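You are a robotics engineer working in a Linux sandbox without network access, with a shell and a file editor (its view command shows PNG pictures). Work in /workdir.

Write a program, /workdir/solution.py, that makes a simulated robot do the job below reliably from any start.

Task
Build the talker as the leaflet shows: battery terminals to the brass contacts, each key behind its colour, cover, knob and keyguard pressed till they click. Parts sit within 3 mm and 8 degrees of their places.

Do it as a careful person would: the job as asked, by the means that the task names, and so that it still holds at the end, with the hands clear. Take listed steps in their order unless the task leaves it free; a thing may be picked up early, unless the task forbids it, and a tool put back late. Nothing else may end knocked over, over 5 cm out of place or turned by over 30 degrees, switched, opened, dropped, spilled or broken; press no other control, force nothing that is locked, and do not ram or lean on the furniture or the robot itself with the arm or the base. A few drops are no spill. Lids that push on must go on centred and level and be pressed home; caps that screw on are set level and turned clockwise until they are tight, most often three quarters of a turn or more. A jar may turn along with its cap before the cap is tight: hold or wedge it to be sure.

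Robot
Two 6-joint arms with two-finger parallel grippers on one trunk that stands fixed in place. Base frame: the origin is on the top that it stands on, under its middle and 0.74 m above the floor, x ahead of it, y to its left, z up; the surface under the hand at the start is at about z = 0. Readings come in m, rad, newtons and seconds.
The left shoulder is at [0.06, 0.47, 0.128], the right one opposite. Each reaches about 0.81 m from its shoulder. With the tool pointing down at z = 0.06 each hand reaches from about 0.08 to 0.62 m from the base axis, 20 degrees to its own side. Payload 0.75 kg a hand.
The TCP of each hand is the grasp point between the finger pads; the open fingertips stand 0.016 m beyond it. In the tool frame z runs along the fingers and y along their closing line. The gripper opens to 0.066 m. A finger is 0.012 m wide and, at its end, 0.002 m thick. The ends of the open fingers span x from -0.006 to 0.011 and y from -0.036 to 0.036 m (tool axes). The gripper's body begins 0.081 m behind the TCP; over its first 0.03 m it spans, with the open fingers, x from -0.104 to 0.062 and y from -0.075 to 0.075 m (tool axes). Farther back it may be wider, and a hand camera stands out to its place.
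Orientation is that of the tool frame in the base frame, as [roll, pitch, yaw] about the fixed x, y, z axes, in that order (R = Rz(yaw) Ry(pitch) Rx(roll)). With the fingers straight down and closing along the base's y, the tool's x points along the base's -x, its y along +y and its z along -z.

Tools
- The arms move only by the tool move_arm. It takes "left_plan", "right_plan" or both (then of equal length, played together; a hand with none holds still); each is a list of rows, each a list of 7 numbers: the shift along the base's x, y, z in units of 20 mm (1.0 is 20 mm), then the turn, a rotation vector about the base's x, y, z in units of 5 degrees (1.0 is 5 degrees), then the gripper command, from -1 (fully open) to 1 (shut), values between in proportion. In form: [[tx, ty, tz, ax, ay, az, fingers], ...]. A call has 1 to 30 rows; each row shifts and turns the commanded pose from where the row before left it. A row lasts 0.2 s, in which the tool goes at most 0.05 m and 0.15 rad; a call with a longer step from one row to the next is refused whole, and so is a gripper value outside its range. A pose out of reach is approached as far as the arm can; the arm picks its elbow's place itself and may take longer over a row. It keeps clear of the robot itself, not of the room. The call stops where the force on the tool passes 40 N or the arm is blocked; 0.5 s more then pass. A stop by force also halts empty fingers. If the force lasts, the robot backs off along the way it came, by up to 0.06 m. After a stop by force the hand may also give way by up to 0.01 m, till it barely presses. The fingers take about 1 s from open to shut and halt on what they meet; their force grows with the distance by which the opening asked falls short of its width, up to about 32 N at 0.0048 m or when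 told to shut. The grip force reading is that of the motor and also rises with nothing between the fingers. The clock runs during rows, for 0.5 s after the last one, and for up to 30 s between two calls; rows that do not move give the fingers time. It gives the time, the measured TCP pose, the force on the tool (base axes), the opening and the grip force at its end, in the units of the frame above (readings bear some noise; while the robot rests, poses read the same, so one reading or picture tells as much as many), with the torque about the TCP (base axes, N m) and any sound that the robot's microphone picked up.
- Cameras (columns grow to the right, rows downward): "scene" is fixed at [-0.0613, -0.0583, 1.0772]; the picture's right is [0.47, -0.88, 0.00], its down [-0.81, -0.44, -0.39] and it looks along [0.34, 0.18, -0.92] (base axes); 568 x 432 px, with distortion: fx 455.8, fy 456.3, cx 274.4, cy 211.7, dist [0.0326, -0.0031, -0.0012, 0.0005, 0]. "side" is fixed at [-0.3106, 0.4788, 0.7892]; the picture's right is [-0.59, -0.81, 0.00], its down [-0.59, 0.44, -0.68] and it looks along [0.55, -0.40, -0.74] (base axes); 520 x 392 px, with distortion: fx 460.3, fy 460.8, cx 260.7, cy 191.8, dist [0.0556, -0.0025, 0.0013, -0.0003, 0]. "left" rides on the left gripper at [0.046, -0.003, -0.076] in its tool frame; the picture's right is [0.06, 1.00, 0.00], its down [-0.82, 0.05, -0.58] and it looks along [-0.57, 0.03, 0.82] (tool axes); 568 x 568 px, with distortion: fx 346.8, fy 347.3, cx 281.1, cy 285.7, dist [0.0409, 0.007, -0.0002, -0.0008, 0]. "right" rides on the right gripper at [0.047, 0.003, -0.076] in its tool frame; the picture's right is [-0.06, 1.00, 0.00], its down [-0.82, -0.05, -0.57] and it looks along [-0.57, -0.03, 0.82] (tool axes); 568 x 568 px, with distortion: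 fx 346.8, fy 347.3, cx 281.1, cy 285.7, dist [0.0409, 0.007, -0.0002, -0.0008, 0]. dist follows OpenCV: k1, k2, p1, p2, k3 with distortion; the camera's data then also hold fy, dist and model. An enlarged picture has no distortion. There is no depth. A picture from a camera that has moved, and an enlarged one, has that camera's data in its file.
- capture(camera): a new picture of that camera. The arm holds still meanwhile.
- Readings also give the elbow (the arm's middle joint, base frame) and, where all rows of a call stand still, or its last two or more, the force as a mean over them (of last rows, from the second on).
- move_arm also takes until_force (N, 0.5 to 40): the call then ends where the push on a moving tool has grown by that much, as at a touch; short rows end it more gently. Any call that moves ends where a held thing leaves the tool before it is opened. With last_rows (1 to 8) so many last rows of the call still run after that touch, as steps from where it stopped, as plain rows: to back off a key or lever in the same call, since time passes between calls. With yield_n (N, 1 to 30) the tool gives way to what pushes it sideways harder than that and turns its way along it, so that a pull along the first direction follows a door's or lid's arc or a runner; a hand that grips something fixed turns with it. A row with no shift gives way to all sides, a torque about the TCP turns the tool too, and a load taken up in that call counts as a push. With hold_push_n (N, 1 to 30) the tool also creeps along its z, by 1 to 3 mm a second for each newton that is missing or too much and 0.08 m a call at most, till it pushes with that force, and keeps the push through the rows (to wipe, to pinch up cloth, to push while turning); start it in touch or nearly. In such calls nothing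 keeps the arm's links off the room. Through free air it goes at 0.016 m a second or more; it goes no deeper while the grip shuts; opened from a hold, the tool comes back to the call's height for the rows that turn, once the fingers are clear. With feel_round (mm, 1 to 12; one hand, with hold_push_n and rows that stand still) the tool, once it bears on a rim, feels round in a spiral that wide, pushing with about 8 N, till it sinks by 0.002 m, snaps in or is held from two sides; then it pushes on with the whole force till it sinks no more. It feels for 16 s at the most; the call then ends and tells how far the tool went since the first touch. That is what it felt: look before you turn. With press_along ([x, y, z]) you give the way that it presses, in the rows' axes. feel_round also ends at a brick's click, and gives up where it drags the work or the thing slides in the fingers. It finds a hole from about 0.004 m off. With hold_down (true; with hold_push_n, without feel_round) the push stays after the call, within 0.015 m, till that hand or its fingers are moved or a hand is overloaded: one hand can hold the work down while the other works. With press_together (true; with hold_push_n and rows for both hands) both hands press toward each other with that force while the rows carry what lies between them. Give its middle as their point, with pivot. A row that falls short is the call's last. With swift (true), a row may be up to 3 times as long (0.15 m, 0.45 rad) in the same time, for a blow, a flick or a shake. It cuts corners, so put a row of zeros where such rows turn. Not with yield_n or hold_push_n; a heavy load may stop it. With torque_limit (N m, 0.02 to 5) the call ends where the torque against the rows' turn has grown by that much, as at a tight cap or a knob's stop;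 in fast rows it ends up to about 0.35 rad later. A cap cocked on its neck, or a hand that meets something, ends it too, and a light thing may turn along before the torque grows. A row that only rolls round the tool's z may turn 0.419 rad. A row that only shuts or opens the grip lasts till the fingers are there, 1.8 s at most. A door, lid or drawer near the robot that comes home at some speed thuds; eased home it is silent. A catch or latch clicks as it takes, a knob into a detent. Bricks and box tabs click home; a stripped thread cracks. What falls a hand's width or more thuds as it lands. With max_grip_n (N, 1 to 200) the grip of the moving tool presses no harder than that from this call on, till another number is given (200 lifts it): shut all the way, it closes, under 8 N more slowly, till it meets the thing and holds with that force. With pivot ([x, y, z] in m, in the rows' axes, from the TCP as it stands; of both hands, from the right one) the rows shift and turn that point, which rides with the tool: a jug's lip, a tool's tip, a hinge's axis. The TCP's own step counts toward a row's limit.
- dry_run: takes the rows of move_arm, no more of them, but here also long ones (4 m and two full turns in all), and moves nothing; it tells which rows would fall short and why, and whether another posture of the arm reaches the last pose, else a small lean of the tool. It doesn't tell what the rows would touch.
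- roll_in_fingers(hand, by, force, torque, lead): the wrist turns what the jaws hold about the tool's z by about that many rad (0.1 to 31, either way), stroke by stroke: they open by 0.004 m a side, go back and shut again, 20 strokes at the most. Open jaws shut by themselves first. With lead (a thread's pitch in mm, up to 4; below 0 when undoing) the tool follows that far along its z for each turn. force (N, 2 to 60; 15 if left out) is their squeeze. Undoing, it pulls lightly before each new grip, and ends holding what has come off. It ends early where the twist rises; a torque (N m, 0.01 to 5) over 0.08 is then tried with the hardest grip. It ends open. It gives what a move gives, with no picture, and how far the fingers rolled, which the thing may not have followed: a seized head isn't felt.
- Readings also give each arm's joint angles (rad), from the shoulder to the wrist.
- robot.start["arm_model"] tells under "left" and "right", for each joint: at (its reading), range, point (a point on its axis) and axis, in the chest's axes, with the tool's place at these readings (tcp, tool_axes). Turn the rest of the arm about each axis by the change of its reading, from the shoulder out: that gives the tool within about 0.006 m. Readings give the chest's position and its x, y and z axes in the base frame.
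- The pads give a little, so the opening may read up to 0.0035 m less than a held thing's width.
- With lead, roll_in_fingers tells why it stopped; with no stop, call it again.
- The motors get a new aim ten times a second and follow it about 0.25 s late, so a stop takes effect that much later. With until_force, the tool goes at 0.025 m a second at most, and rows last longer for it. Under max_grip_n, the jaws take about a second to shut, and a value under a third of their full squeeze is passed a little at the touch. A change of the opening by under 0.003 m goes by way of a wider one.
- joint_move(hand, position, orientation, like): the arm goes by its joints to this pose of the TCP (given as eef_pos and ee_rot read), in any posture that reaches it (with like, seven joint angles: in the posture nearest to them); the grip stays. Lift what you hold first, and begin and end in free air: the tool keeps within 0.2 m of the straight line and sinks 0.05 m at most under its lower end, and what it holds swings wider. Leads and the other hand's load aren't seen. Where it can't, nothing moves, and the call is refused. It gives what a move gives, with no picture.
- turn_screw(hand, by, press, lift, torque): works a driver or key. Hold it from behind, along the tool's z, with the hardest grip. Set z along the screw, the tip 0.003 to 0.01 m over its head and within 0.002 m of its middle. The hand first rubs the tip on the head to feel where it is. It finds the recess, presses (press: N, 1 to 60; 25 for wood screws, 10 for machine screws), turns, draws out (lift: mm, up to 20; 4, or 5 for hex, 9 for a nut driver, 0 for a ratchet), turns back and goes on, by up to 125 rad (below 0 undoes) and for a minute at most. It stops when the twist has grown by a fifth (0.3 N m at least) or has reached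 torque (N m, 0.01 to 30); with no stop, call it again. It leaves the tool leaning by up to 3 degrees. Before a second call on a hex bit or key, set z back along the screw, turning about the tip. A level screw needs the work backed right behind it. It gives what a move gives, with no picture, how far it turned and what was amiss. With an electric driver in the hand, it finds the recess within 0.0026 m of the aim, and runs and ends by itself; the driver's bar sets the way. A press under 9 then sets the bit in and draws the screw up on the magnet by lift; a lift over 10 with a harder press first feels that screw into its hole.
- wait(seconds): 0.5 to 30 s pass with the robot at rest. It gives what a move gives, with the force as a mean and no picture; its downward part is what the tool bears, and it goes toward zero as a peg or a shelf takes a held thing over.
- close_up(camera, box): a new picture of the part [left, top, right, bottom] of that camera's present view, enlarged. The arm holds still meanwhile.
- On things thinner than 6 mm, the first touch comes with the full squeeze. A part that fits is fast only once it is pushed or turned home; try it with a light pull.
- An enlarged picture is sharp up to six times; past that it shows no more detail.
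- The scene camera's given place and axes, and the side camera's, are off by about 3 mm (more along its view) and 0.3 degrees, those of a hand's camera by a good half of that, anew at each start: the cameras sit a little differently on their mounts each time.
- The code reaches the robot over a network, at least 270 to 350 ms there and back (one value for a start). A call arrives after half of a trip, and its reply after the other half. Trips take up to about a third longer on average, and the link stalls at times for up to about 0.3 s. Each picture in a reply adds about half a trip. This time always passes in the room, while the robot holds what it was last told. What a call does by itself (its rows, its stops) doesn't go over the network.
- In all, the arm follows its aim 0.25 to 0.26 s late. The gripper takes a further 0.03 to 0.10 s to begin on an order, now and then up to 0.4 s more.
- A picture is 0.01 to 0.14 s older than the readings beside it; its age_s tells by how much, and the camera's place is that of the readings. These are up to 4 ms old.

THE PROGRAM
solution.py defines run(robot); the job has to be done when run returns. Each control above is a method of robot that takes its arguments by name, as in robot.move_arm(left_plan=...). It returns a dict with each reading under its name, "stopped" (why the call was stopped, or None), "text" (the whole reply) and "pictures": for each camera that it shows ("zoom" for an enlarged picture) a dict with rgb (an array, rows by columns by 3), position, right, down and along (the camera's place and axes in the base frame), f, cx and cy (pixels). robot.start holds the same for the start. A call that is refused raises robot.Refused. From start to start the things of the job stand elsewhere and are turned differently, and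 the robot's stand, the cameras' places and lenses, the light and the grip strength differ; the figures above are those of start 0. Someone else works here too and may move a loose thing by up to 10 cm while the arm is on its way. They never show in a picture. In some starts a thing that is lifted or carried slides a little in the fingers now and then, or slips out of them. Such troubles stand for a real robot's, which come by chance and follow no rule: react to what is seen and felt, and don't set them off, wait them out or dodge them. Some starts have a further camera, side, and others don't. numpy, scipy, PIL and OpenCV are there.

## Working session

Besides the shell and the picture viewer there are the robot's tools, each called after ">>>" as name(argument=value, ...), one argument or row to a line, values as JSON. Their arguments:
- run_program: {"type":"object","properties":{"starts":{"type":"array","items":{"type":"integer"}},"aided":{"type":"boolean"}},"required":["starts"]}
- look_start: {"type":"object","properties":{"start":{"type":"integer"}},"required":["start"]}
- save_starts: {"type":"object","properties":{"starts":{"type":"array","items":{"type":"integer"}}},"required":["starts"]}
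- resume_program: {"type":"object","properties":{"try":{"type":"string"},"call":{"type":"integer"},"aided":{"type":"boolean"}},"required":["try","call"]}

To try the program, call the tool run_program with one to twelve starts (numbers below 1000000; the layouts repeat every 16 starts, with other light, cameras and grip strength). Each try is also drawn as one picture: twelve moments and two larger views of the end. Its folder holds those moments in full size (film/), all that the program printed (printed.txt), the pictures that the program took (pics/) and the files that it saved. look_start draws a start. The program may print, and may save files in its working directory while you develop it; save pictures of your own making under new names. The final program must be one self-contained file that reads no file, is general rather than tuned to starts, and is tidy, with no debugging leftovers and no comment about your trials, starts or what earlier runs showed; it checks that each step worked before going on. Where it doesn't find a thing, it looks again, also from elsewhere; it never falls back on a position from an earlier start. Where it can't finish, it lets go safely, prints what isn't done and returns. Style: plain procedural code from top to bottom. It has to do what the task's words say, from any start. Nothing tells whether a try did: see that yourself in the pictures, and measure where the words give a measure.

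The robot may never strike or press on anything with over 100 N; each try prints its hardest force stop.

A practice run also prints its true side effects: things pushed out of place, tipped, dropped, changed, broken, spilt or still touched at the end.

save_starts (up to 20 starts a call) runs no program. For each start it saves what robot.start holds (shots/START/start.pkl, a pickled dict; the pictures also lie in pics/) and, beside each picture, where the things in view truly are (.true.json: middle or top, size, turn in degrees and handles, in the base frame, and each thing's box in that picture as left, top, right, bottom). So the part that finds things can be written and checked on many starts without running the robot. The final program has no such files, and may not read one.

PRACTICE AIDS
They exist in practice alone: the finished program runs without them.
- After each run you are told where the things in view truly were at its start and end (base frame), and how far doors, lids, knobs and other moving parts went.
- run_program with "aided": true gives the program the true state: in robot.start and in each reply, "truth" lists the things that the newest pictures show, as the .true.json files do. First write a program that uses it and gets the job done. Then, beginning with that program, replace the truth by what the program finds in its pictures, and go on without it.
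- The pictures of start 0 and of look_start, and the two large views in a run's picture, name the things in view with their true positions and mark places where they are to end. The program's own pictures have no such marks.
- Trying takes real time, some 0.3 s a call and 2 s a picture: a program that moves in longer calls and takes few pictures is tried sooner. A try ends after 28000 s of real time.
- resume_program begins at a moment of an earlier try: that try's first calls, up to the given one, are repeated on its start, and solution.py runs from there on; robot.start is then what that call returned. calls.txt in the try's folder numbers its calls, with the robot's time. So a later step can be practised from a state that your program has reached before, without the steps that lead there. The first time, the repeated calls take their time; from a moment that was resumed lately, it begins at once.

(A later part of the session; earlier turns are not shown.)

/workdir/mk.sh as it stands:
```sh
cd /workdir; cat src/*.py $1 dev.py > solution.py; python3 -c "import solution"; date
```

```bash
cd /workdir && cat src/d_kinematics.py src/e_motion.py src/g_planning.py
```

```text
# ---------------------------------------------------------------- the arms' geometry

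JOINTS = [0, 1, 3, 4, 5, 6]
LEAST_BEND = 0.4
# How far an arm may differ from its readings: at the tool, in the joints, at its foot and by sagging.
ERROR_SPREAD = np.r_[[2 * MM] * 3, [DEG] * 3, [2.2 * DEG] * 6, 7 * MM, 7 * MM, 2 * MM, [0.15 * DEG] * 3, [0.03] * 4]
ERROR_DRIFT = np.r_[[0.4 * MM] * 3, [0.12 * DEG] * 3, np.zeros(16)]


def read_chain(start, hand):
    model = start["arm_model"][hand]
    chest = make_pose(start["chest position"])
    chest[:3, :3] = Rotation.from_matrix(np.array(start["chest axes"]).T).as_matrix()
    tool = make_pose(model["tcp"])
    tool[:3, :3] = Rotation.from_matrix(np.array(model["tool_axes"]).T).as_matrix()
    return {"at": np.array(model["at"])[JOINTS], "range": np.array(model["range"])[JOINTS],
            "points": carry(chest, model["point"])[JOINTS], "tool": chest @ tool,
            "axes": unit(np.array(model["axis"])[JOINTS] @ chest[:3, :3].T)}


def forward(chain, angles):
    """The tool's pose at these joint angles, its rate with each of them, and where the joints lie."""
    moved, points, axes = np.eye(4), [], []
    for point, axis, turn in zip(chain["points"], chain["axes"], angles - chain["at"]):
        points.append(carry(moved, point))
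        axes.append(moved[:3, :3] @ axis)
        joint = make_pose(turn=axis * turn)
        joint[:3, 3] = point - joint[:3, :3] @ point
        moved = moved @ joint
    tool, points, axes = moved @ chain["tool"], np.array(points), np.array(axes)
    return tool, np.r_[np.cross(axes, tool[:3, 3] - points).T, axes.T], points


def true_tool(chain, angles, errors):
    """Where the tool truly is, and its rates with the joint angles and with the arm's errors."""
    tool, rates, points = forward(chain, angles)
    sag = rates[:, 1:5] * rates[2, 1:5]
    error_rates = np.c_[np.kron(np.eye(2), tool[:3, :3]), rates, lever(tool[:3, 3] - points[0]), sag]
    return nudged(tool, error_rates @ errors), rates, error_rates


def joint_angles(chain, pose, near, errors):
    """The joint angles next to `near` that bring the tool to the pose, or None."""
    angles = np.array(near, float)
    for _ in range(25):
        tool, rates, _ = true_tool(chain, angles, errors)
        miss = gap(tool, pose)
        if np.abs(miss).max() < 2e-5:
            return angles
        step = np.linalg.solve(rates.T @ rates + 1e-6 * np.eye(6), rates.T @ miss)
        angles += step / max(1.0, np.abs(step).max() / 0.5)
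    return None


def posture_for(arm, pose):
    """The joint angles, elbow up and well within their ranges, that bring the tool to the pose, or None."""
    chain = arm["chain"]
    wrist = carry(pose, arm["wrist"]) - arm["shoulder"]
    if np.linalg.norm(wrist) > arm["length"] + 15 * MM or np.linalg.norm(wrist[:2]) < 0.08:
        return None
    bearing, sense = np.arctan2(wrist[1], wrist[0]), np.sign(chain["axes"][0, 2])
    roll = wrap(bearing - np.arctan2(-pose[0, 1], pose[1, 1]))
    angles = joint_angles(chain, pose, [sense * bearing, 0.3, 1.4, 0, 1.45, sense * roll], arm["errors"])
    if angles is None:
        return None
    angles[5] = wrap(angles[5])
    within = (angles > chain["range"][:, 0] + 0.06) & (angles < chain["range"][:, 1] - 0.06)
    return angles if within.all() and angles[2] > LEAST_BEND and angles[4] > 0.3 else None




# ---------------------------------------------------------------- moving
# `job` holds the robot, its arms and the things. All moves are steps from where an arm stands.

CARRY_HEIGHT = 88 * MM
# A joint that turns round stays put till its command has crossed its friction: twice PLAY at least.
PLAY = np.array([0.11, 0.9, 0.3, 0.1, 0.15, 0.15]) * DEG
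FINEST = np.array([0.025, 0.06, 0.05, 0.08, 0.06, 0.1]) * DEG


def read_pose(reply, hand):
    return make_pose(reply[f"{hand}_eef_pos"], Rotation.from_euler("xyz", reply[f"{hand}_ee_rot"]).as_rotvec())


def make_arm(start, hand):
    chain = read_chain(start, hand)
    shoulder, elbow, wrist = chain["points"][[1, 2, 4]]
    mount = inverse(read_pose(start, hand)) @ make_view(start["pictures"][hand])["pose"]
    arm = {"hand": hand, "chain": chain, "shoulder": shoulder, "wrist": carry(inverse(chain["tool"]), wrist),
           "length": np.linalg.norm(elbow - shoulder) + np.linalg.norm(wrist - elbow),
           "given mount": mount, "mount": mount, "errors": np.zeros(len(ERROR_SPREAD)),
           "doubt": np.diag(ERROR_SPREAD ** 2), "angles": chain["at"], "strain": np.zeros(6),
           "opening": start[f"{hand}_gripper_width"], "asked opening": FULL_OPENING, "force": np.zeros(3),
           "held": None, "hold": None, "width": 0.0, "taken from": None}
    note_reading(arm, read_pose(start, hand), chain["at"])
    return arm


def locate_tool(arm):
    arm["tool"] = true_tool(arm["chain"], arm["angles"], arm["errors"])[0]
    if arm["held"]:
        arm["held"]["pose"] = arm["tool"] @ arm["hold"]


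def note_reading(arm, reading, near):
    angles = joint_angles(arm["chain"], reading, near, np.zeros(len(ERROR_SPREAD)))
    angles = near if angles is None else angles
    arm["doubt"] = arm["doubt"] + np.diag(ERROR_DRIFT ** 2) * np.abs(angles - arm["angles"]).max()
    arm["angles"] = angles
    locate_tool(arm)


def listen(job, reply):
    """Keeps count of the latches that have taken and not come undone again."""
    heard = " ".join(line for line in reply["text"].splitlines() if line.startswith("heard"))
    job["clicks"] += heard.count("snap") + heard.count("click") - heard.count("pop")


def play(job, arm, course, still=2):
    """Takes an arm through a course of joint angles. Tells whether it got to the end."""
    hand, before = arm["hand"], arm["angles"]
    poses = [forward(arm["chain"], angles)[0] for angles in [before, *course]]
    steps = [gap(a, b) / np.repeat([20 * MM, 5 * DEG], 3) for a, b in zip(poses, poses[1:])]
    fingers = float(np.clip(1 - 2 * arm["asked opening"] / FULL_OPENING, -1, 1))
    rows = [[*map(float, step), fingers] for step in steps + [np.zeros(6)] * still]
    for first in range(0, len(rows), 30):
        reply = job["robot"].move_arm(**{f"{hand}_plan": rows[first:first + 30]})
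        listen(job, reply)
        if reply["stopped"]:
            break
    note_reading(arm, read_pose(reply, hand), np.array(reply[f"{hand}_joint angles"])[JOINTS])
    arm["opening"], arm["force"] = reply[f"{hand}_gripper_width"], np.array(reply[f"{hand}_wrist_force"])
    if len(course):
        last = course[-1] - [before, *course][-min(5, len(course) + 1)]
        strain = np.where(np.abs(last) > 3 * PLAY, np.sign(last) * PLAY, arm["strain"] + course[-1] - arm["angles"])
        arm["strain"] = np.clip(strain, -PLAY, PLAY)
    return not reply["stopped"] and "out of reach" not in reply["text"]


def set_opening(job, arm, opening):
    arm["asked opening"] = opening
    play(job, arm, [], still=5)


def creep(job, arm, goal):
    """One short straight move to the goal, with the extra that it takes to get each joint going."""
    miss = gap(arm["tool"], goal)
    count = int(max(np.sqrt(np.linalg.norm(miss[:3]) / (1.2 * MM)), np.linalg.norm(miss[3:]) / 0.05)) + 1
    course = [arm["angles"]]
    for share in np.arange(1, count + 1) / count:
        course.append(joint_angles(arm["chain"], nudged(arm["tool"], miss * share), course[-1], arm["errors"]))
        if course[-1] is None:
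            raise RuntimeError(f"the {arm['hand']} hand cannot reach")
    wanted = course[-1] - arm["angles"]
    extra = np.where(np.abs(wanted) > FINEST, np.sign(wanted) * PLAY - arm["strain"], -wanted)
    return play(job, arm, [angles + extra for angles in course[1:]])


def come_to(job, arm, goal, within, calls=6):
    """Eases the tool down onto a pose in free air, till it is that near to it sideways."""
    for _ in range(calls):
        miss = gap(goal, arm["tool"])
        aside = np.linalg.norm(miss[:2]) > within or np.linalg.norm(miss[3:]) > 0.3 * DEG + 8 * within
        if not aside and abs(miss[2]) < 1.5 * MM + within:
            return
        height = 0.13 * miss[2] if miss[2] > 12 * MM else np.clip(miss[2] - MM, -1.5 * MM, MM)
        if not creep(job, arm, raised(goal, height)) or (miss[2] > 0 and arm["force"][2] > 18):
            return


def lowest_point(arm, tool):
    points = [carry(tool, FINGERTIP)] + ([(tool @ arm["hold"])[:3, 3]] if arm["held"] else [])
    return min(point[2] for point in points)


def rise(job, arm, height=CARRY_HEIGHT):
    """Lifts the fingertips, or what they hold, straight up to that height."""
    goal = raised(arm["tool"], height - lowest_point(arm, arm["tool"]))
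    for _ in range(8):
        if goal[2, 3] - arm["tool"][2, 3] < 6 * MM:
            return
        creep(job, arm, goal)


def bodies_of(job, *but):
    """The things on the table as (solids, pose), without those given."""
    return [(KINDS[thing["name"]]["solids"], thing["pose"]) for thing in job["things"]
            if not any(thing is other for other in but)]


def room_along(job, arm, course):
    """The least distance that forearm, gripper and load keep from everything along a course."""
    points, sizes = [], []
    for angles in course:
        tool, joints = true_tool(arm["chain"], angles, arm["errors"])[0], forward(arm["chain"], angles)[2]
        outside = list(gripper_points(tool, max(arm["opening"], arm["asked opening"])))
        if arm["held"]:
            outside.append(carry(tool @ arm["hold"], KINDS[arm["held"]["name"]]["solids"][0]["edges"][::9, :3]))
        points += outside + [np.linspace(joints[2], joints[4], 8)]
        sizes += [0] * sum(map(len, outside)) + [40 * MM] * 8
    return (distance_to(bodies_of(job, arm["held"]) + job["robot bodies"], np.concatenate(points)) - sizes).min()


def swing_course(arm, end, inward, upward):
    """Joint angles for a swing round the shoulder, drawn in and lifted by so much on the way; or None."""
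    chain, start, shoulder = arm["chain"], arm["angles"], arm["shoulder"]
    places = [forward(chain, angles)[0][:3, 3] - shoulder for angles in (start, end)]
    radii = [np.linalg.norm(place[:2]) for place in places]
    way = np.linalg.norm(places[1] - places[0]) + 0.3 * max(radii) * abs(end[0] - start[0]) + 2 * (abs(inward) + upward)
    turn = abs(end[0] - start[0] - end[5] + start[5]) + np.abs(end - start)[1:5].max() / 2
    count = int(max(way / 0.026, turn / 0.085, np.abs(end - start).max() / 0.12)) + 3
    course = []
    for time in np.arange(1, count + 1) / count:
        share = time * time * (3 - 2 * time)
        angles = start + share * (end - start)
        pose, bulge = forward(chain, angles)[0], np.sin(np.pi * time) ** 2
        radius = radii[0] + share * (radii[1] - radii[0]) - bulge * inward
        pose[:2, 3] = shoulder[:2] + radius * unit(pose[:2, 3] - shoulder[:2])
        pose[2, 3] = shoulder[2] + places[0][2] + share * (places[1][2] - places[0][2]) + bulge * upward
        course.append(joint_angles(chain, pose, angles, np.zeros(len(ERROR_SPREAD))))
    return None if any(angles is None for angles in course) else course


def travel(job, arm, goal):
    """Lifts the hand clear and swings it to a pose above the things."""
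    rise(job, arm)
    end, best, best_room = posture_for(arm, goal), None, 0.0
    if end is None:
        raise RuntimeError(f"the {arm['hand']} hand cannot reach")
    enough = min(25 * MM, room_along(job, arm, [arm["angles"], end]) - 3 * MM)
    for inward, upward in ((0, 0), (0, 0.03), (0.06, 0), (-0.06, 0), (0.12, 0.03), (0.2, 0.03), (0.1, 0.15)):
        course = swing_course(arm, end, inward, upward)
        room = room_along(job, arm, course) if course else -1.0
        if room > best_room:
            best, best_room = course, room
        if best and best_room >= enough:
            break
    if best is None:
        raise RuntimeError(f"the {arm['hand']} hand finds no free way")
    ways = np.diff([arm["angles"], *best], axis=0)
    strains = [arm["strain"]]
    for way in ways:
        strains.append(np.clip(strains[-1] + 3 * way, -PLAY, PLAY))
    arrived = play(job, arm, list(np.array(best) + strains[1:] - strains[0]), still=3)
    arm["strain"] = strains[-1]
    return arrived


def park(job, arm):
    """Takes an arm out of the other one's way and out of the fixed cameras' view."""
    side = np.sign(arm["shoulder"][1])
    goal = make_pose(arm["shoulder"] + (0.24, 0.02 * side, 0.15)) @ pointing_down(0)
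    for _ in range(3):
        if np.linalg.norm(gap(arm["tool"], goal)[:3]) > 50 * MM:
            travel(job, arm, goal)


def call_up(job, arm):
    """Makes room for an arm by parking the other one."""
    for other in job["arms"]:
        if other is not arm:
            park(job, other)


# ---------------------------------------------------------------- choosing grasps

PITCHES = np.array([0, -10, 10, -20, 20, -30, 30, -40, 40]) * DEG


def grasp_on(tips, yaw, pitch):
    """The tool's pose in the frame of a part that it holds with its tips at that height."""
    return make_pose((0, 0, tips + 5 * MM)) @ pointing_down(yaw, pitch) @ make_pose(-PAD)


def approach_opening(width):
    return min(width + 14 * MM, FULL_OPENING)


def leaning_cost(pitch):
    return (pitch / (17 * DEG)) ** 2


def awkwardness(job, arm, tool, opening, bodies):
    """How badly a pose of the tool suits the arm and the room around it; infinite where it will not do."""
    fingers, body = gripper_points(tool, opening)
    finger_room = distance_to(bodies, fingers).min()
    body_room = min(distance_to(bodies, body).min(), body[:, 2].min())
    if finger_room < MM or body_room < 12 * MM:
        return np.inf
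    high = posture_for(arm, raised(tool, CARRY_HEIGHT + 30 * MM - tool[2, 3]))
    low = None if high is None or high[2] < LEAST_BEND + 0.3 else posture_for(arm, tool)
    if low is None or max(abs(low[5]), abs(high[5])) > 2.85:
        return np.inf
    # The robot keeps a wider berth of its own body, and judges it by its readings.
    own_finger_room, own_body_room = (distance_to(job["robot bodies"], points).min()
                                      for points in gripper_points(forward(arm["chain"], low)[0], opening))
    strains = [(8 * MM - finger_room) / (4 * MM), (35 * MM - body_room) / (12 * MM),
               (16 * MM - own_finger_room) / (3 * MM), (38 * MM - own_body_room) / (7 * MM),
               (1.1 - high[2]) / 0.22, (low[2] - 2.4) / 0.25, abs(low[5]) / 3.5, abs(low[3]) / 0.8]
    strains += [2.5 - np.linalg.norm(gap(tool, failed)[3:]) / (16 * DEG) for failed in job["failed grasps"]
                if np.linalg.norm(gap(tool, failed)[:3]) < 20 * MM]
    return (np.maximum(strains, 0) ** 2).sum()


def plan_carry(job, thing, start, end):
    """The easiest way for one hand to take a part from one pose to another, or to one that looks the same."""
    kind, best = KINDS[thing["name"]], {"cost": np.inf}
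    # The keyguard is held so high up that a finger just fits between it and the fitted cover.
    beside = [cover for cover in named(job, "cover") if thing["name"] == "keyguard"]
    around = [bodies_near(job, pose, thing, *beside) for pose in (start, end)]
    for rank, (width, tips, turns) in enumerate(kind["grips"]):
        yaws, opening = np.array(turns) * DEG, approach_opening(width * MM)
        unlike = np.abs(wrap(yaws - yaws[:, None], kind["symmetry"] or DEG)) > DEG
        for pitch, arm in itertools.product(PITCHES, job["arms"]):
            grasps = [grasp_on(tips * MM, yaw, pitch) for yaw in yaws]
            costs = np.where(unlike, np.inf, 2 * rank + leaning_cost(pitch))
            for pose, bodies in zip((start, end), around):
                if costs.min() < best["cost"]:
                    costs = costs.T + [awkwardness(job, arm, pose @ grasp, opening, bodies) for grasp in grasps]
            first, second = np.unravel_index(costs.argmin(), costs.shape)
            if costs.min() < best["cost"]:
                best = {"cost": costs.min(), "arm": arm, "grasp": grasps[first], "width": width * MM,
                        "turn": flat_pose(0, 0, 0, yaws[second] - yaws[first])}
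    return best


def free_places(job, thing):
    """Poses on the table between the arms where a part could be set down, the roomiest first."""
    outline = KINDS[thing["name"]]["solids"][0]["edges"][::5, :3]
    bodies, places = bodies_of(job, thing) + job["robot bodies"], []
    for x, y in itertools.product(np.arange(0.1, 0.45, 0.025), np.arange(-0.3, 0.31, 0.025)):
        pose = flat_pose(x, y, 0, yaw_of(job["base"]["pose"]) - np.pi / 2)
        room = distance_to(bodies, carry(pose, outline)).min()
        if room > 20 * MM and np.linalg.norm(gap(thing["pose"], pose) * np.repeat([1, 0.1], 3)) > 40 * MM:
            places.append((min(room, 50 * MM) - 0.15 * abs(y) - 0.05 * abs(x - 0.22), pose))
    chosen = []
    for _, pose in sorted(places, key=lambda place: -place[0]):
        if all(np.linalg.norm(gap(pose, other)[:3]) > 70 * MM for other in chosen):
            chosen.append(pose)
    return chosen


def plan_move(job, thing, seat):
    """Plans a part's way to its seat or, where that is very awkward, to a `stop` on the table on the way there."""
    best = plan_carry(job, thing, thing["pose"], seat)
    for stop in free_places(job, thing)[:8] if best["cost"] > 9 else ():
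        first = plan_carry(job, thing, thing["pose"], stop)
        if first["cost"] + 4 < best["cost"]:
            cost = first["cost"] + 4 + plan_carry(job, thing, stop, seat)["cost"]
            best = min(best, {**first, "cost": cost, "stop": stop}, key=lambda plan: plan["cost"])
        if best["cost"] < 7:
            break
    if best["cost"] == np.inf:
        raise RuntimeError(f"no hand can take the {thing['name']} to its place")
    return best


def plan_press(job, thing, opening):
    """The arm and the tool's pose in a fitted part's frame with which the fingertips best press on its top."""
    options, bodies = [], bodies_near(job, thing["pose"], thing)
    for pitch, yaw, arm in itertools.product(PITCHES[:7], (60, 90, 120, -60, -90, -120), job["arms"]):
        touch = make_pose((0, 0, KINDS[thing["name"]]["size"][2])) @ pointing_down(yaw * DEG, pitch) @ make_pose(-FINGERTIP)
        options.append((leaning_cost(pitch) + awkwardness(job, arm, thing["pose"] @ touch, opening, bodies), arm, touch))
    return min(options, key=lambda option: option[0])[1:]
```

```bash
cd /workdir && cat src/f_looking.py dev.py
```

```text
# ---------------------------------------------------------------- looking with the hands' cameras

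LOOSE = np.array([8 * MM, 8 * MM, 0.2 * MM, 0.05 * DEG, 0.05 * DEG, 8 * DEG])
SEATED = np.array([1.5 * MM, 1.5 * MM, 1.5 * MM, DEG, DEG, 3 * DEG])
ASKEW = np.array([5 * MM, 5 * MM, 4 * MM, 10 * DEG, 10 * DEG, 12 * DEG])
SETTLED = np.array([0.2 * MM, 0.2 * MM, 0.2 * MM, 0.05 * DEG, 0.05 * DEG, 0.05 * DEG])
# The way from a hand's camera to the middle of the part of its view that the fingers leave free.
GAZE = np.array([-np.sin(16 * DEG), 0, np.cos(16 * DEG)])
FAR_STATIONS = ((0, -8, 0.33), (0, -28, 0.36), (70, -12, 0.3), (-70, -12, 0.3), (0, 30, 0.3))
NEAR_STATIONS = ((0, -20, 0.2), (60, -15, 0.2), (-60, -15, 0.2), (0, -35, 0.23), (130, -15, 0.2), (-130, -15, 0.2))


def look(job, arm):
    reply = job["robot"].capture(camera=arm["hand"])
    listen(job, reply)
    view = make_view(reply["pictures"][arm["hand"]])
    note_reading(arm, view["pose"] @ inverse(arm["given mount"]), arm["angles"])
    view["pose"] = arm["tool"] @ arm["mount"]
    return view


def bodies_near(job, pose, *but):
    return [body for body in bodies_of(job, *but) + job["robot bodies"]
            if distance_to([body], pose[None, :3, 3] + 0.08 * UP)[0] < 0.25]


def in_the_way(job, arm, thing):
    """What may hide a thing from an arm's camera, or lie behind it."""
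    return bodies_near(job, thing["pose"], thing) + finger_bodies(arm["tool"], arm["opening"])


def measure_mount(arm, views):
    """Finds how the camera truly sits on the gripper, from where it sees the fingers."""
    ends = [hull((FINGER_END + (0, arm["opening"] / 2 / MM, 0)) * (1, side, 1), BLACK, ((0, 2), (2, 3), (3, 7), (0, 4)))
            for side in (-1, 1)]
    spread = [2.5 * MM] * 3 + [0.2 * DEG] * 3
    fits = [fit_pose({**view, "pose": arm["given mount"]}, ends, np.eye(4), [], spread, narrowing(20))
            for view in views]
    best = max(fits, key=lambda fit: fit["match"])
    if best["match"] > 0.5:
        arm["mount"] = inverse(best["pose"]) @ arm["given mount"]
    return best


def move_thing(job, thing, pose):
    """Notes a thing's new pose; the base takes along what is fitted to it."""
    for part in job["things"]:
        if thing is job["base"] and part["fitted"]:
            part["pose"] = pose @ inverse(thing["pose"]) @ part["pose"]
    thing["pose"] = pose


def sight(job, arm, view, thing, freedom, least=0.55):
    """Finds a resting thing near its place in a hand's view, and corrects both its pose and the arm's errors.

    `freedom` is how far the thing may lie from where it was thought to be.
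    """
    kind, pose, others = KINDS[thing["name"]], thing["pose"], in_the_way(job, arm, thing)
    rates = -lever(pose[:3, 3] - arm["tool"][:3, 3]) @ true_tool(arm["chain"], arm["angles"], arm["errors"])[2]
    ray = np.r_[pose[:3, 3] - view["pose"][:3, 3], 0, 0, 0]
    flaw = 0.4 * MM / kind["size"][:2].min()
    blur = np.diag([0.15 * MM] * 3 + [flaw] * 2 + [0.05 * DEG]) ** 2 + np.outer(ray, ray) * flaw ** 2
    spread = rates @ arm["doubt"] @ rates.T + np.diag(freedom ** 2) + blur
    reach = min(2.5 * np.sqrt(max(spread[0, 0], spread[1, 1])) * view["f"] / np.linalg.norm(ray), 56)
    start = pose
    if reach > 14:
        turns = np.arange(-2, 3) * min(freedom[5] / 2 + 2 * DEG, 5 * DEG) if kind["symmetry"] else (0,)
        start = search_pose(view, kind["solids"], [pose @ flat_pose(0, 0, 0, turn) for turn in turns], others, reach, 4)
    fit = fit_pose(view, kind["solids"], start, others, spread, narrowing(16, kind["roughness"]), pose)
    job["fit"] = fit
    if fit["match"] < least or fit["count"] < 25:
        return False
    weight = np.linalg.inv(spread)
    miss, gain = gap(pose, fit["pose"]), arm["doubt"] @ rates.T @ weight
    arm["errors"] = arm["errors"] + gain @ miss
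    arm["doubt"] = arm["doubt"] - gain @ (spread - fit["variance"]) @ gain.T
    move_thing(job, thing, nudged(pose, np.where(freedom > SETTLED, freedom ** 2, 0) * (weight @ miss)))
    locate_tool(arm)
    view["pose"] = arm["tool"] @ arm["mount"]
    return True


def sight_held(job, arm, view):
    """Measures how the held part sits between the fingers. Tells whether it could be made out."""
    pose, kind, others = arm["held"]["pose"], KINDS[arm["held"]["name"]], in_the_way(job, arm, arm["held"])
    share = outline_share(view, kind["solids"], pose, others)
    job["fit"] = {"pose": pose, "match": share, "count": -1}
    if share > 0.72:
        return True
    axes = lever(pose[:3, 3] - carry(arm["tool"], PAD)) @ np.kron(np.eye(2), arm["tool"][:3, :3])
    best, best_score = None, max(0.9, 0.35 + share)
    for slide, widest in ((MM, 5), (3 * MM, 12), (6 * MM, 20)):
        spread = axes @ np.diag([slide, 0.6 * MM, slide, 0.4 * DEG, 12 * slide, 0.7 * DEG]) ** 2 @ axes.T
        start = pose
        if slide > 5 * MM:
            start = search_pose(view, kind["solids"], [raised(pose, -drop * MM) for drop in (0, 4, 8)], others, 30, 3)
        fit = fit_pose(view, kind["solids"], start, others, spread, narrowing(widest, kind["roughness"]), pose)
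        score = fit["match"] + outline_share(view, kind["solids"], fit["pose"], others)
        if score > best_score and fit["count"] >= 20:
            best, best_score = fit["pose"], score + 0.2
            job["fit"] = fit
        if best_score > 1.7:
            break
    if best is None:
        return False
    # The distance is told poorly, so it is chosen to suit a part that slides down more readily than sideways.
    ray, stiffness = unit(pose[:3, 3] - view["pose"][:3, 3]), np.array([9.0, 9.0, 0.25])
    excess = (ray * stiffness) @ gap(pose, best)[:3] / ((ray * stiffness) @ ray + 1)
    arm["hold"] = inverse(arm["tool"]) @ make_pose(-excess * ray) @ best
    locate_tool(arm)
    return True


def viewing_pose(job, arm, point, yaw, pitch, distance):
    """The tool's pose from which its camera looks at a point, or None where there is no such pose."""
    tool = pointing_down(yaw, pitch)
    tool[:3, 3] = point - carry(tool, arm["mount"][:3, 3] + distance * GAZE)
    angles = posture_for(arm, tool)
    free = angles is not None and room_along(job, arm, [angles]) > 35 * MM
    return tool if free and lowest_point(arm, tool) > 70 * MM else None


def bearing_of(arm, point):
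    return np.arctan2(point[1] - arm["shoulder"][1], point[0] - arm["shoulder"][0])


def views_of(job, arm, point, stations):
    """Takes the arm to each station that it can reach, and yields the view of the point from there.

    A station is the turn from the arm's own bearing and the pitch, both in degrees, and the distance.
    """
    for turn, pitch, distance in stations:
        pose = viewing_pose(job, arm, point, bearing_of(arm, point) + turn * DEG, pitch * DEG, distance)
        if pose is not None:
            call_up(job, arm)
            if not arm["held"]:
                arm["asked opening"] = FULL_OPENING
            travel(job, arm, pose)
            yield look(job, arm)


def sight_base(job, arm, view):
    """Finds the base in a hand's view, also after it has been pushed a little."""
    return sight(job, arm, view, job["base"], SETTLED, 0.6) or sight(job, arm, view, job["base"], LOOSE, 0.65)


def refind_base(job, arm):
    """Looks from farther off for a base that is no longer where it was."""
    base = job["base"]
    for view in views_of(job, arm, base["pose"][:3, 3], FAR_STATIONS):
        last, options = base["pose"], []
        for turn in np.arange(-40, 41, 5) * DEG:
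            move_thing(job, base, last @ flat_pose(0, 0, 0, turn))
            edges = visible_edges(view, KINDS["base"]["solids"], base["pose"], bodies_of(job, base))
            score, shift = best_shift(view, edges, base["pose"], 140, 4)
            moved = on_level(view, to_pixels(view, last[:3, 3]) + shift, 0.0)
            options.append((score, flat_pose(*moved, yaw_of(base["pose"]))))
        for _, pose in sorted(options, key=lambda option: -option[0])[:3]:
            move_thing(job, base, pose)
            if sight(job, arm, view, base, LOOSE, 0.4) and sight(job, arm, view, base, LOOSE, 0.65):
                return
        move_thing(job, base, last)
    raise RuntimeError("the base cannot be made out")


def calibrate(job, arm):
    """Learns how an arm differs from its readings by looking at the base in several postures."""
    stations = ((0, -18, 0.3), (0, -40, 0.38), (-55, -10, 0.24), (55, -10, 0.24), (-25, -25, 0.3), (25, -25, 0.3))
    seen = 0
    for view in views_of(job, arm, job["base"]["pose"][:3, 3], stations):
        if not sight_base(job, arm, view):
            refind_base(job, arm)
            continue
        job["labels"] = job["labels"] or read_labels(job, view)
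        seen += 1
        if seen == 4:
            return
    if not seen:
        raise RuntimeError(f"the {arm['hand']} hand's camera does not make out the base")


def read_labels(job, view):
    """The colours of the labels in front of the three keys' places, if the view shows all three."""
    balance(view)
    labels = []
    for y in KEY_PLACES:
        spots = [(LABEL_ROW + dx, y + dy, FLOOR) for dx in (-6, 0, 6) for dy in range(-24, 25, 4)]
        tints = tints_of(sample(view["colours"], to_pixels(view, carry(job["base"]["pose"], np.array([spots]) * MM))))
        labels += [name for name in KEY_COLOURS if tints[name].mean() > 0.3]
    if sorted(labels) != sorted(KEY_COLOURS):
        return None
    KINDS["base"]["solids"] = base_solids(labels)
    return labels


# ---------------------------------------------------------------- surveying the table

WANTED = {"base": 1, "leaflet": 1, "blue key": 1, "green key": 1, "red key": 1, "keyguard": 1, "cover": 1,
          "speaker": 1, "switch": 3, "knob": 1, "battery": 1}


def named(job, name):
    return [thing for thing in job["things"] if thing["name"] == name]


def missing(job):
    return [name for name, count in WANTED.items() if len(named(job, name)) < count]


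def fixed_view(job, camera, zoom=3):
    picture = job["robot"].start["pictures"][camera]
    rows, columns = (np.linspace(0, size, zoom + 1).astype(int).tolist() for size in np.shape(picture["rgb"])[:2])
    tiles = [job["robot"].close_up(camera=camera, box=[left, top, right, bottom])["pictures"]["zoom"]
             for top, bottom in zip(rows, rows[1:]) for left, right in zip(columns, columns[1:])]
    return join_tiles(picture, tiles, zoom)


def collect(job, view, hiding=(), slack=1.0):
    """Adds the missing things that a view shows."""
    for name in missing(job):
        area = TABLE
        if name == "leaflet" and named(job, "base"):
            area = named(job, "base")[0]["pose"][:2, 3] + np.array([[0.05, -0.25], [0.38, 0.25]])
        standing = bodies_of(job) + job["robot bodies"]
        for fit in find_things(view, name, standing + list(hiding), area, 9 if KINDS[name]["tint"] == "black" else 4, slack):
            free = distance_to(bodies_of(job) + job["robot bodies"], fit["pose"][None, :3, 3] + 4 * MM * UP)[0] > 6 * MM
            likely = fit["match"] > 0.6 and fit["colour"] > 0.45 and fit["match"] + fit["colour"] > 1.38
            if free and likely and name in missing(job):
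                pose = flat_pose(*fit["pose"][:2, 3], 0, yaw_of(fit["pose"]))
                job["things"].append({"name": name, "pose": pose, "sense": fit["sense"], "fitted": False})


def nearest_arm(job, point):
    return min(job["arms"], key=lambda arm: np.linalg.norm(arm["shoulder"][:2] - point[:2]))


def search_from_hand(job, arm, point, stations):
    for view in views_of(job, arm, point, stations):
        slack = 1.5 if arm["errors"].any() else 10.0
        collect(job, view, finger_bodies(arm["tool"], arm["opening"]), slack)
        return


def search_table(job, needed):
    """Looks till the needed things are found: with the fixed cameras, then all over the table with the hands'."""
    for camera in ("scene", "side"):
        if set(needed) & set(missing(job)) and camera in job["robot"].start["pictures"]:
            for arm in job["arms"]:
                park(job, arm)
            collect(job, fixed_view(job, camera))
    for side in (1, -1):
        for x, y in ((0.32, 0.06), (0.12, 0.12), (0.14, 0.28), (0.3, 0.42), (0.5, 0.4), (0.38, 0.24), (0.52, 0.14)):
            if set(needed) & set(missing(job)):
                point = np.array([x, side * y, 0])
                search_from_hand(job, nearest_arm(job, point), point, FAR_STATIONS)
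    lacking = sorted(set(needed) & set(missing(job)))
    if lacking:
        raise RuntimeError("not found: " + ", ".join(lacking))


def refind(job, thing):
    """Forgets where a part was thought to be and looks for it, first around that place."""
    point = thing["pose"][:3, 3] * (1, 1, 0)
    job["things"] = [other for other in job["things"] if other is not thing]
    for arm in job["arms"]:
        arm["held"] = None
    search_from_hand(job, nearest_arm(job, point), point, FAR_STATIONS)
    search_table(job, [thing["name"]])


def make_job(robot):
    arms = [make_arm(robot.start, hand) for hand in ("left", "right")]
    post = [cylinder((0, 0), 92, (0, 35), BLACK), cylinder((0, 0), 44, (0, 700), BLACK)]
    foot = [cylinder((0, 0), 205, (0, 12), BLACK), cylinder((0, 0), 115, (0, 170), BLACK)]
    bodies = [(post, np.eye(4))] + [(foot, flat_pose(*arm["shoulder"][:2])) for arm in arms]
    return {"robot": robot, "arms": arms, "robot bodies": bodies, "things": [], "base": None, "labels": None,
            "clicks": 0, "failed grasps": []}




# ---- development hooks
import pickle, time as _time, traceback
np.set_printoptions(precision=1, suppress=True, linewidth=200, floatmode='fixed')
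VIEWS = []
_LOGF = []
_T0 = _time.time()
def LOG(*a):
    if not _LOGF: _LOGF.append(open('log.txt', 'w'))
    print(*a, file=_LOGF[0], flush=True)
def show(g): return np.r_[g[:3] * 1000, g[3:] / DEG]
class _Spy:
    def __init__(self, r): self.r, self.n, self.start, self.Refused, self.last, self.truth = r, 0, r.start, r.Refused, None, None
    def __getattr__(self, k):
        f = getattr(self.r, k)
        def g(**kw):
            out = f(**kw); self.n += 1; self.last = out
            if out.get('truth'): self.truth = out['truth']
            extra = [l for l in out['text'].split('\n') if not l.startswith(('left_', 'right_', 'time_s', 'chest', 'left joints', 'right joints', 'taken', 'stops so far', 'stopped'))]
            if (extra and k not in ('dry_run', 'close_up')) or out.get('stopped'): LOG('   !!', self.n, k, out.get('stopped'), [e[:110] for e in extra])
            return out
        return g
def _wrap(name, after):
    f = globals().get(name)
    if f is None: return
    def g(*a, **k):
        pre = after(None, None, *a, **k); out = f(*a, **k); after(pre or True, out, *a, **k); return out
    globals()[name] = g
def _creep(pre, out, job, arm, goal, *a, **k):
    if pre is None: return [show(gap(arm['tool'], goal))[2]]
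    MOVES[-1]['goal'] = joint_angles(arm['chain'], goal, arm['angles'], arm['errors'])
    LOG('   creep', job['robot'].n, f'dz {pre[0]:.1f} z {arm["tool"][2,3]*1000:.1f} miss', show(gap(arm['tool'], goal)), 'F', arm['force'])
def _travel(pre, out, job, arm, goal, *a, **k):
    if pre: LOG(' travel', job['robot'].n, arm['hand'], goal[:3, 3] * 1000, 'miss', show(gap(arm['tool'], goal)), 'q', arm['angles'], f't {_time.time()-_T0:.0f}')
def _record(job, arm, view, thing, mode, before, ok):
    f = job.get('fit')
    if 'id' not in view:
        view['id'] = job['robot'].n; view['u8'] = np.clip(view['image'] + .5, 0, 255).astype(np.uint8)
    VIEWS.append(dict(id=view['id'], image=view['u8'], f=view['f'], centre=view['centre'], pose=view['pose'], name=thing['name'], mode=mode, ok=ok, match=f['match'],
        fit=view['pose'] @ inverse(before) @ f['pose'], thing=thing['pose'], tool=arm['tool'], opening=arm['opening'], hand=arm['hand'], angles=arm['angles'],
        others=[(t['name'], t['pose']) for t in job['things'] if t is not thing], truth=job['robot'].truth))
    with open('views.pkl', 'ab') as out: pickle.dump(VIEWS[-1], out)
    del VIEWS[:-1]
    return f
def _sight(pre, out, job, arm, view, thing, *a, **k):
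    if pre is None: return arm['tool'], thing['pose'], view['pose']
    f = _record(job, arm, view, thing, 'rest', pre[2], out)
    LOG('  sight', view['id'], thing['name'], out, f"m {f['match']:.2f} n {f['count']}", 'tool', show(gap(pre[0], arm['tool'])), 'thing', show(gap(pre[1], thing['pose']))[[0, 1, 2, 5]], 'rest', show(gap(thing['pose'], VIEWS[-1]['fit'])))
def _held(pre, out, job, arm, view, *a, **k):
    if pre is None: return arm['hold'], view['pose']
    f = _record(job, arm, view, arm['held'], 'held', pre[1], out)
    LOG('  held', view['id'], arm['held']['name'], out, f"m {f['match']:.2f} n {f['count']}", show(gap(pre[0], inverse(arm['tool']) @ f['pose'])), f"open {arm['opening']*1000:.1f}")
MOVES = []
def _play(pre, out, job, arm, course, *a, **k):
    if pre is None: return [arm['angles'], arm['strain']]
    MOVES.append(dict(n=job['robot'].n, hand=arm['hand'], before=pre[0], strain=pre[1], course=np.array(course), after=arm['angles'], force=arm['force'], torque=job['robot'].last[arm['hand']+'_ft_torque'], held=arm['held'] and arm['held']['name'], t=_time.time() - _T0, sim=job['robot'].last['time_s']))
for _n, _f in (('play', _play), ('creep', _creep), ('travel', _travel), ('sight', _sight), ('sight_held', _held)): _wrap(_n, _f)
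def _refind(pre, out, job, thing, *a, **k):
    if pre is None: LOG('REFIND', job['robot'].n, thing['name'], thing['pose'][:3, 3] * 1000)
    else: LOG('FOUND', job['robot'].n, [t['pose'][:2, 3] * 1000 for t in named(job, thing['name']) if not t['fitted']])
def _refind_base(pre, out, job, *a, **k): LOG('REFIND BASE', job['robot'].n, job['base']['pose'][:2, 3] * 1000)
_wrap('refind', _refind); _wrap('refind_base', _refind_base)
_run = run
def run(robot):
    try: _run(_Spy(robot))
    except Exception: LOG(traceback.format_exc()); print(traceback.format_exc()[-600:])
    pickle.dump(MOVES, open('moves.pkl', 'wb')); import resource; LOG('END', round(_time.time() - _T0), resource.getrusage(resource.RUSAGE_SELF).ru_maxrss // 1024, 'MB', round(_time.process_time()))
```

```bash
cd /workdir && cat src/h_steps.py; cat sm.py; cat lg.sh; cat ed.py
```

```text
# ---------------------------------------------------------------- taking, seating and pressing

def holds(arm):
    return arm["held"] is not None and arm["opening"] > 0.5 * arm["width"]


def let_go(job, arm, wider=8 * MM, overshoot=0.0):
    """Opens the fingers by so much, takes back a command that bears down, and lifts the hand clear."""
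    arm["held"], arm["asked opening"] = None, min(max(arm["opening"], arm["width"]) + wider, FULL_OPENING)
    eased = arm["angles"] + np.linalg.pinv(forward(arm["chain"], arm["angles"])[1])[:, 2] * 0.5 * overshoot
    play(job, arm, [eased], still=4)
    rise(job, arm)


def pick(job, thing, plan):
    """Takes a part up. Tells whether the hand holds it."""
    arm, grasp = plan["arm"], plan["grasp"]
    call_up(job, arm)
    arm["asked opening"], arm["width"] = FULL_OPENING, plan["width"]
    tool = thing["pose"] @ grasp
    travel(job, arm, tool @ make_pose(UP * (CARRY_HEIGHT - lowest_point(arm, tool)) / tool[2, 2]))
    if not sight(job, arm, look(job, arm), thing, LOOSE):
        return False
    arm["asked opening"] = approach_opening(arm["width"])
    come_to(job, arm, raised(thing["pose"] @ grasp, 24 * MM), 4 * MM)
    if not sight(job, arm, look(job, arm), thing, LOOSE / 2):
        return False
    come_to(job, arm, thing["pose"] @ grasp, 1.3 * MM)
    if np.linalg.norm(gap(arm["tool"], thing["pose"] @ grasp)[:3]) > 4.5 * MM:
        return False
    set_opening(job, arm, 0.0)
    if abs(arm["opening"] + 1.2 * MM - arm["width"]) > 3.2 * MM:
        let_go(job, arm, 12 * MM)
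        return False
    arm["held"], arm["hold"], arm["taken from"] = thing, inverse(arm["tool"]) @ thing["pose"], thing["pose"]
    arm["hold"][1, 3] = 0
    rise(job, arm)
    if holds(arm):
        sight_held(job, arm, look(job, arm))
    return holds(arm)


def lower_in(job, arm, goal, till_click):
    """Lowers the tool along the upright line through the goal, till it is there, something clicks or it is stuck.

    Gives how far above the goal the tool has stopped, and how far the command has run on beyond it.
    """
    clicks, overshoot, height = job["clicks"], 0.0, gap(goal, arm["tool"])[2]
    for _ in range(14):
        if job["clicks"] > clicks or height < (-5 * MM if till_click else MM):
            break
        # Friction blurs both signs of touch, the force and the lag behind the command, so they are added up.
        push = arm["force"][2] + overshoot / (2 * MM)
        if overshoot > 20 * MM or push > (36 if till_click and height < 5 * MM else 15):
            break
        step = 4 * MM if overshoot > 2 * MM else np.clip(height + 1.5 * MM, 3 * MM, 9 * MM)
        if not creep(job, arm, raised(goal, height - step)):
            return gap(goal, arm["tool"])[2], 0.0
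        sunk, height = height - gap(goal, arm["tool"])[2], gap(goal, arm["tool"])[2]
        overshoot = max(0.0, overshoot + step - sunk - MM)
    return height, overshoot


def put_down(job, arm, place):
    """Sets the held part down on the table."""
    thing, goal = arm["held"], place @ inverse(arm["hold"])
    travel(job, arm, raised(goal, CARRY_HEIGHT - place[2, 3]))
    come_to(job, arm, raised(goal, 10 * MM), 3 * MM)
    let_go(job, arm, overshoot=lower_in(job, arm, goal, False)[1])
    thing["pose"] = place


def bring_over(job, arm, seat):
    """Carries the held part to just above its seat, looking at both on the way."""
    name, base = arm["held"]["name"], job["base"]
    # Straight above its seat the keyguard would hide the whole base.
    aside = flat_pose(45 * MM if name == "keyguard" else 0, 0, CARRY_HEIGHT - seat[2, 3])
    for _ in range(3):
        travel(job, arm, base["pose"] @ aside @ seat @ inverse(arm["hold"]))
        if not holds(arm):
            return
        view = look(job, arm)
        sight_held(job, arm, view)
        if sight_base(job, arm, view):
            break
        refind_base(job, arm)
    if aside[0, 3]:
        come_to(job, arm, raised(base["pose"] @ seat @ inverse(arm["hold"]), aside[2, 3] - 10 * MM), 3 * MM)
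    come_to(job, arm, raised(base["pose"] @ seat @ inverse(arm["hold"]), KINDS[name]["entry"] + 10 * MM), 2.5 * MM)


def insert(job, arm, seat):
    """Takes the held part to its seat on the base and lowers it in. Tells whether it got there."""
    name, clicks = arm["held"]["name"], job["clicks"]
    # A finger beside the keyguard has little room to the cover; that part is set down and pressed afterwards.
    kind, cramped = KINDS[name], name == "keyguard"
    bring_over(job, arm, seat)
    for _ in range(4):
        if not holds(arm):
            return False
        view = look(job, arm)
        sight_held(job, arm, view)
        sight_base(job, arm, view)
        goal = raised(job["base"]["pose"] @ seat @ inverse(arm["hold"]), 3 * MM * cramped)
        if name == "battery":
            past_contacts = make_pose(1.5 * MM * job["base"]["pose"][:3, 1]) @ raised(goal, 13 * MM)
            come_to(job, arm, raised(past_contacts, 11 * MM), 1.2 * MM)
            lower_in(job, arm, past_contacts, False)
        else:
            come_to(job, arm, raised(goal, kind["entry"] + 3.5 * MM), 0.9 * MM)
        height, overshoot = lower_in(job, arm, goal, kind["snaps"] and not cramped)
        LOG('SET', name, round(height * 1000, 1), round(overshoot * 1000, 1), job["clicks"] - clicks)
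        if job["clicks"] > clicks or height < 3 * MM or not holds(arm):
            let_go(job, arm, 3.5 * MM if cramped else 8 * MM, overshoot)
            return True
        creep(job, arm, raised(arm["tool"], overshoot + 6 * MM))
        come_to(job, arm, raised(goal, max(kind["entry"], height) + 9 * MM), 2.5 * MM)
    raise RuntimeError(f"the {name} does not go in")


def press_home(job, thing):
    """Presses on a fitted part with the fingertips, which on the keyguard stand either side of the middle key."""
    opening = 60 * MM if thing["name"] == "keyguard" else 8 * MM
    arm, touch = plan_press(job, thing, opening)
    call_up(job, arm)
    arm["asked opening"] = FULL_OPENING
    travel(job, arm, raised(thing["pose"] @ touch, CARRY_HEIGHT - lowest_point(arm, thing["pose"] @ touch)))
    if not sight_base(job, arm, look(job, arm)):
        refind_base(job, arm)
        return
    arm["asked opening"] = opening
    come_to(job, arm, raised(thing["pose"] @ touch, 20 * MM), 2 * MM)
    height = lower_in(job, arm, thing["pose"] @ touch, True)
    LOG('PRESS', thing["name"], np.array(height) * 1000, arm["force"], job["clicks"])
    rise(job, arm)


def press_till_clicked(job, latched):
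    """Presses the parts that must latch, the newest first, till a click has been heard for each."""
    for thing in latched[::-1] * 2:
        if job["clicks"] < len(latched):
            press_home(job, thing)
    if job["clicks"] < len(latched):
        raise RuntimeError(f"the {latched[-1]['name']} does not click")


def shows_band(job, arm, view, thing):
    """Tells whether the pale band next to the battery's terminals is seen under that end of its green top."""
    balance(view)
    pixels = pixels_around(view, KINDS["battery"], thing["pose"])
    colours = expected_colours(view, KINDS["battery"], thing["pose"], in_the_way(job, arm, thing), pixels)[0]
    green = tints_of(sample(view["colours"], pixels[None])[0])["green"]
    top, band = green[colours[:, 0] == TEAL[0]], green[colours[:, 0] == SIDE_SHADE * WHITE[0]]
    LOG('BAND', len(band), top.mean().round(2), band.mean().round(2))
    return min(len(top), len(band)) > 25 and top.mean() > 0.84 and band.mean() < 0.25


def is_seated(job, arm, thing, seat):
    """Looks whether a part sits in its place on the base. If it is seen askew there, that pose is noted."""
    thing["fitted"], askew = True, None
    for view in itertools.islice(views_of(job, arm, carry(job["base"]["pose"], seat[:3, 3]), NEAR_STATIONS), 3):
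        thing["pose"] = job["base"]["pose"] @ seat
        if not sight_base(job, arm, view):
            refind_base(job, arm)
        elif sight(job, arm, view, thing, SEATED, 0.5) or sight(job, arm, view, thing, ASKEW, 0.5):
            miss = gap(job["base"]["pose"] @ seat, thing["pose"])
            LOG('SEATED', thing["name"], show(miss))
            in_place = np.linalg.norm(miss[:3]) < 2.8 * MM and np.linalg.norm(miss[3:]) < 6 * DEG
            if in_place and (thing["name"] != "battery" or shows_band(job, arm, view, thing)):
                return True
            askew = thing["pose"]
    thing["fitted"], thing["pose"] = False, thing["pose"] if askew is None else askew
    return False


def check_terminals(job, thing):
    """Looks at the battery from its side to learn which end its terminals are at. Tells whether it could."""
    pose, point = thing["pose"], thing["pose"][:3, 3]
    arm = nearest_arm(job, point)
    turn = wrap(yaw_of(pose) + np.pi / 2 - bearing_of(arm, point), np.pi) / DEG
    stations = [(turn + aside, pitch, 0.2) for pitch in (-22, -8, 40) for aside in (0, 35, -35, 180)]
    for view in itertools.islice(views_of(job, arm, point, stations), 2):
        for yaw in (0, np.pi):
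            thing["pose"] = pose @ flat_pose(0, 0, 0, yaw)
            if sight(job, arm, view, thing, LOOSE, 0.4) and shows_band(job, arm, view, thing):
                return True
    return False


def try_to_fit(job, thing, seat):
    """One go at taking a part to its seat. Tells whether it is known afterwards where the part lies."""
    if thing["name"] == "battery" and not check_terminals(job, thing):
        return False
    plan = plan_move(job, thing, job["base"]["pose"] @ seat)
    arm, seat = plan["arm"], seat @ plan["turn"]
    LOG('PLAN', thing["name"], round(plan["cost"], 2), arm["hand"], 180 - round(tilt_of(plan["grasp"]) / DEG), plan["width"] * 1000, "stop" in plan)
    job["failed grasps"].append(thing["pose"] @ plan["grasp"])
    try:
        if not pick(job, thing, plan):
            return False
        if "stop" in plan:
            put_down(job, arm, plan["stop"] @ plan["turn"])
            return True
        if not insert(job, arm, seat):
            return False
        is_seated(job, arm, thing, seat)
    except RuntimeError as trouble:
        print(f"Trying again, as {trouble}.")
        LOG('TROUBLE', trouble)
        if holds(arm):
            put_down(job, arm, arm["taken from"])
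    return True


def fit_part(job, name, seat):
    """Fits the loose part of that name that lies farthest to the right, and gives it."""
    job["failed grasps"] = []
    for _ in range(8):
        search_table(job, [name])
        thing = min((thing for thing in named(job, name) if not thing["fitted"]), key=lambda thing: thing["pose"][1, 3])
        if not try_to_fit(job, thing, seat):
            refind(job, thing)
        elif thing["fitted"]:
            return thing
    raise RuntimeError(f"the {name} could not be fitted")


# ---------------------------------------------------------------- the job

def seat_at(x, y, z=FLOOR, yaw=0):
    return flat_pose(x * MM, y * MM, z * MM, yaw * DEG)


def leaflet_steps(labels):
    """Each part with its pose on the base, in the leaflet's order."""
    steps = [("battery", seat_at(BACK_ROW, BATTERY_Y + 1.7, yaw=-90)), ("speaker", seat_at(BACK_ROW, SPEAKER_Y)),
             ("cover", seat_at(BACK_ROW, 0, yaw=-90)), ("knob", seat_at(BACK_ROW, SHAFT_Y, 44.5))]
    steps += [("switch", seat_at(FRONT_ROW, y)) for y in sorted(KEY_PLACES)]
    steps += [(f"{label} key", seat_at(FRONT_ROW, y, 28)) for label, y in zip(labels, KEY_PLACES)]
    return steps + [("keyguard", seat_at(FRONT_ROW, 0, yaw=-90))]


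def build_talker(job):
    for arm in sorted(job["arms"], key=lambda arm: -abs(arm["tool"][1, 3])):
        park(job, arm)
        measure_mount(arm, [make_view(job["robot"].start["pictures"][arm["hand"]]), look(job, arm)])
    search_table(job, ["base"])
    job["base"] = named(job, "base")[0]
    for arm in job["arms"][::-1]:
        calibrate(job, arm)
    LOG('labels', job["labels"], missing(job))
    if not job["labels"]:
        raise RuntimeError("the labels' colours cannot be made out")
    latched = []
    for name, seat in leaflet_steps(job["labels"]):
        thing = fit_part(job, name, seat)
        if KINDS[name]["snaps"]:
            latched.append(thing)
        press_till_clicked(job, latched)


def run(robot):
    job = make_job(robot)
    try:
        build_talker(job)
        print("The talker is built.")
    except (RuntimeError, robot.Refused) as trouble:
        left = [name for name, count in WANTED.items()
                if KINDS[name]["grips"] and sum(thing["fitted"] for thing in named(job, name)) < count]
        print(f"The talker is not finished: {trouble}. Not fitted: {', '.join(left) or 'none'}.")
    for arm in sorted(job["arms"], key=lambda arm: not holds(arm)):
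        try:
            if holds(arm):
                put_down(job, arm, arm["taken from"])
            park(job, arm)
        except (RuntimeError, robot.Refused) as trouble:
            print(f"The {arm['hand']} hand could not withdraw: {trouble}.")
import sys,glob,re
for d in sorted(glob.glob(f'/workdir/runs/{sys.argv[1]}_start{sys.argv[2] if len(sys.argv)>2 else "*"}')):
    print('==',d.split('/')[-1]);blocks=[[]]
    for l in open(d+'/log.txt'):
        l=re.sub(r' +',' ',l.strip()).replace('[ ','[').replace('-0.0','0')
        if re.match(r'creep|travel|sight.* True|held.* True',l) or 'base False m 0.00 n 0' in l: continue
        l=re.sub(r"tool \[.*|move_arm None |\(the readings.*| False$|array",'',l);l=re.sub(r"\['heard: (.*)'\]",r'\1',l);l=re.sub(r'^SET [a-z ]*','SET ',l);l=re.sub(r'^SEATED [a-z ]*','OK',l);l=re.sub(r'(\.\d\d)\d{6,}',r'\1',l)
        if l.startswith('PLAN'): blocks.append([])
        blocks[-1].append(l[:120])
    quiet=[]
    for b in blocks:
        c=[l for l in b if not re.match(r"!! \d+ snap$|BAND|END|labels \['blue', 'green', 'red'\] \[\]",l)]
        kinds=''.join(l[0] for l in c)
        if kinds in('','PSO') or (kinds=='PSOP' and 'keyguard' in c[0]): quiet.append(c[0].split()[1][:3] if c else '')
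        elif re.fullmatch('PSS+OP?',kinds): quiet.append(c[0].split()[1][:3]+'('+','.join(l.split()[1] for l in c if l[0]=='S')+')'+'P'*(kinds[-1]=='P'))
        else: print(' | '.join(b)[:900])
    print('  plain:',' '.join(quiet),'|',blocks[-1][-1])
f=$1; shift; sed 's/  */ /g;s/\[ /[/g;s/-0\.0/0/g;s/\b0\.0\b/0/g' /workdir/runs/$f/log.txt
import re,glob
def sub(a,b):
    hits=[f for f in glob.glob('/workdir/src/*.py') if a in open(f).read()]
    assert len(hits)==1,('files',hits,a)
    s=open(hits[0]).read();assert s.count(a)==1,(a,s.count(a));open(hits[0],'w').write(s.replace(a,b))
def redef(name,new):
    for f in glob.glob('/workdir/src/*.py'):
        s=open(f).read();m=re.search(r'^def '+name+r'\(.*?(?=^\n\n|\Z)',s,re.S|re.M)
        if m:
            open(f,'w').write(s[:m.start()]+(new.strip('\n')+'\n'+s[m.end():] if new.strip() else s[m.end()+2:]));return
    assert 0,name
```

```bash
cd /workdir && bash mk.sh && df -h . | tail -1 && du -sh runs
```

```text
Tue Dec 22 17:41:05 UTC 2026
/dev/vda        252G  4.8G   77G   6% /
3.3G	runs
```

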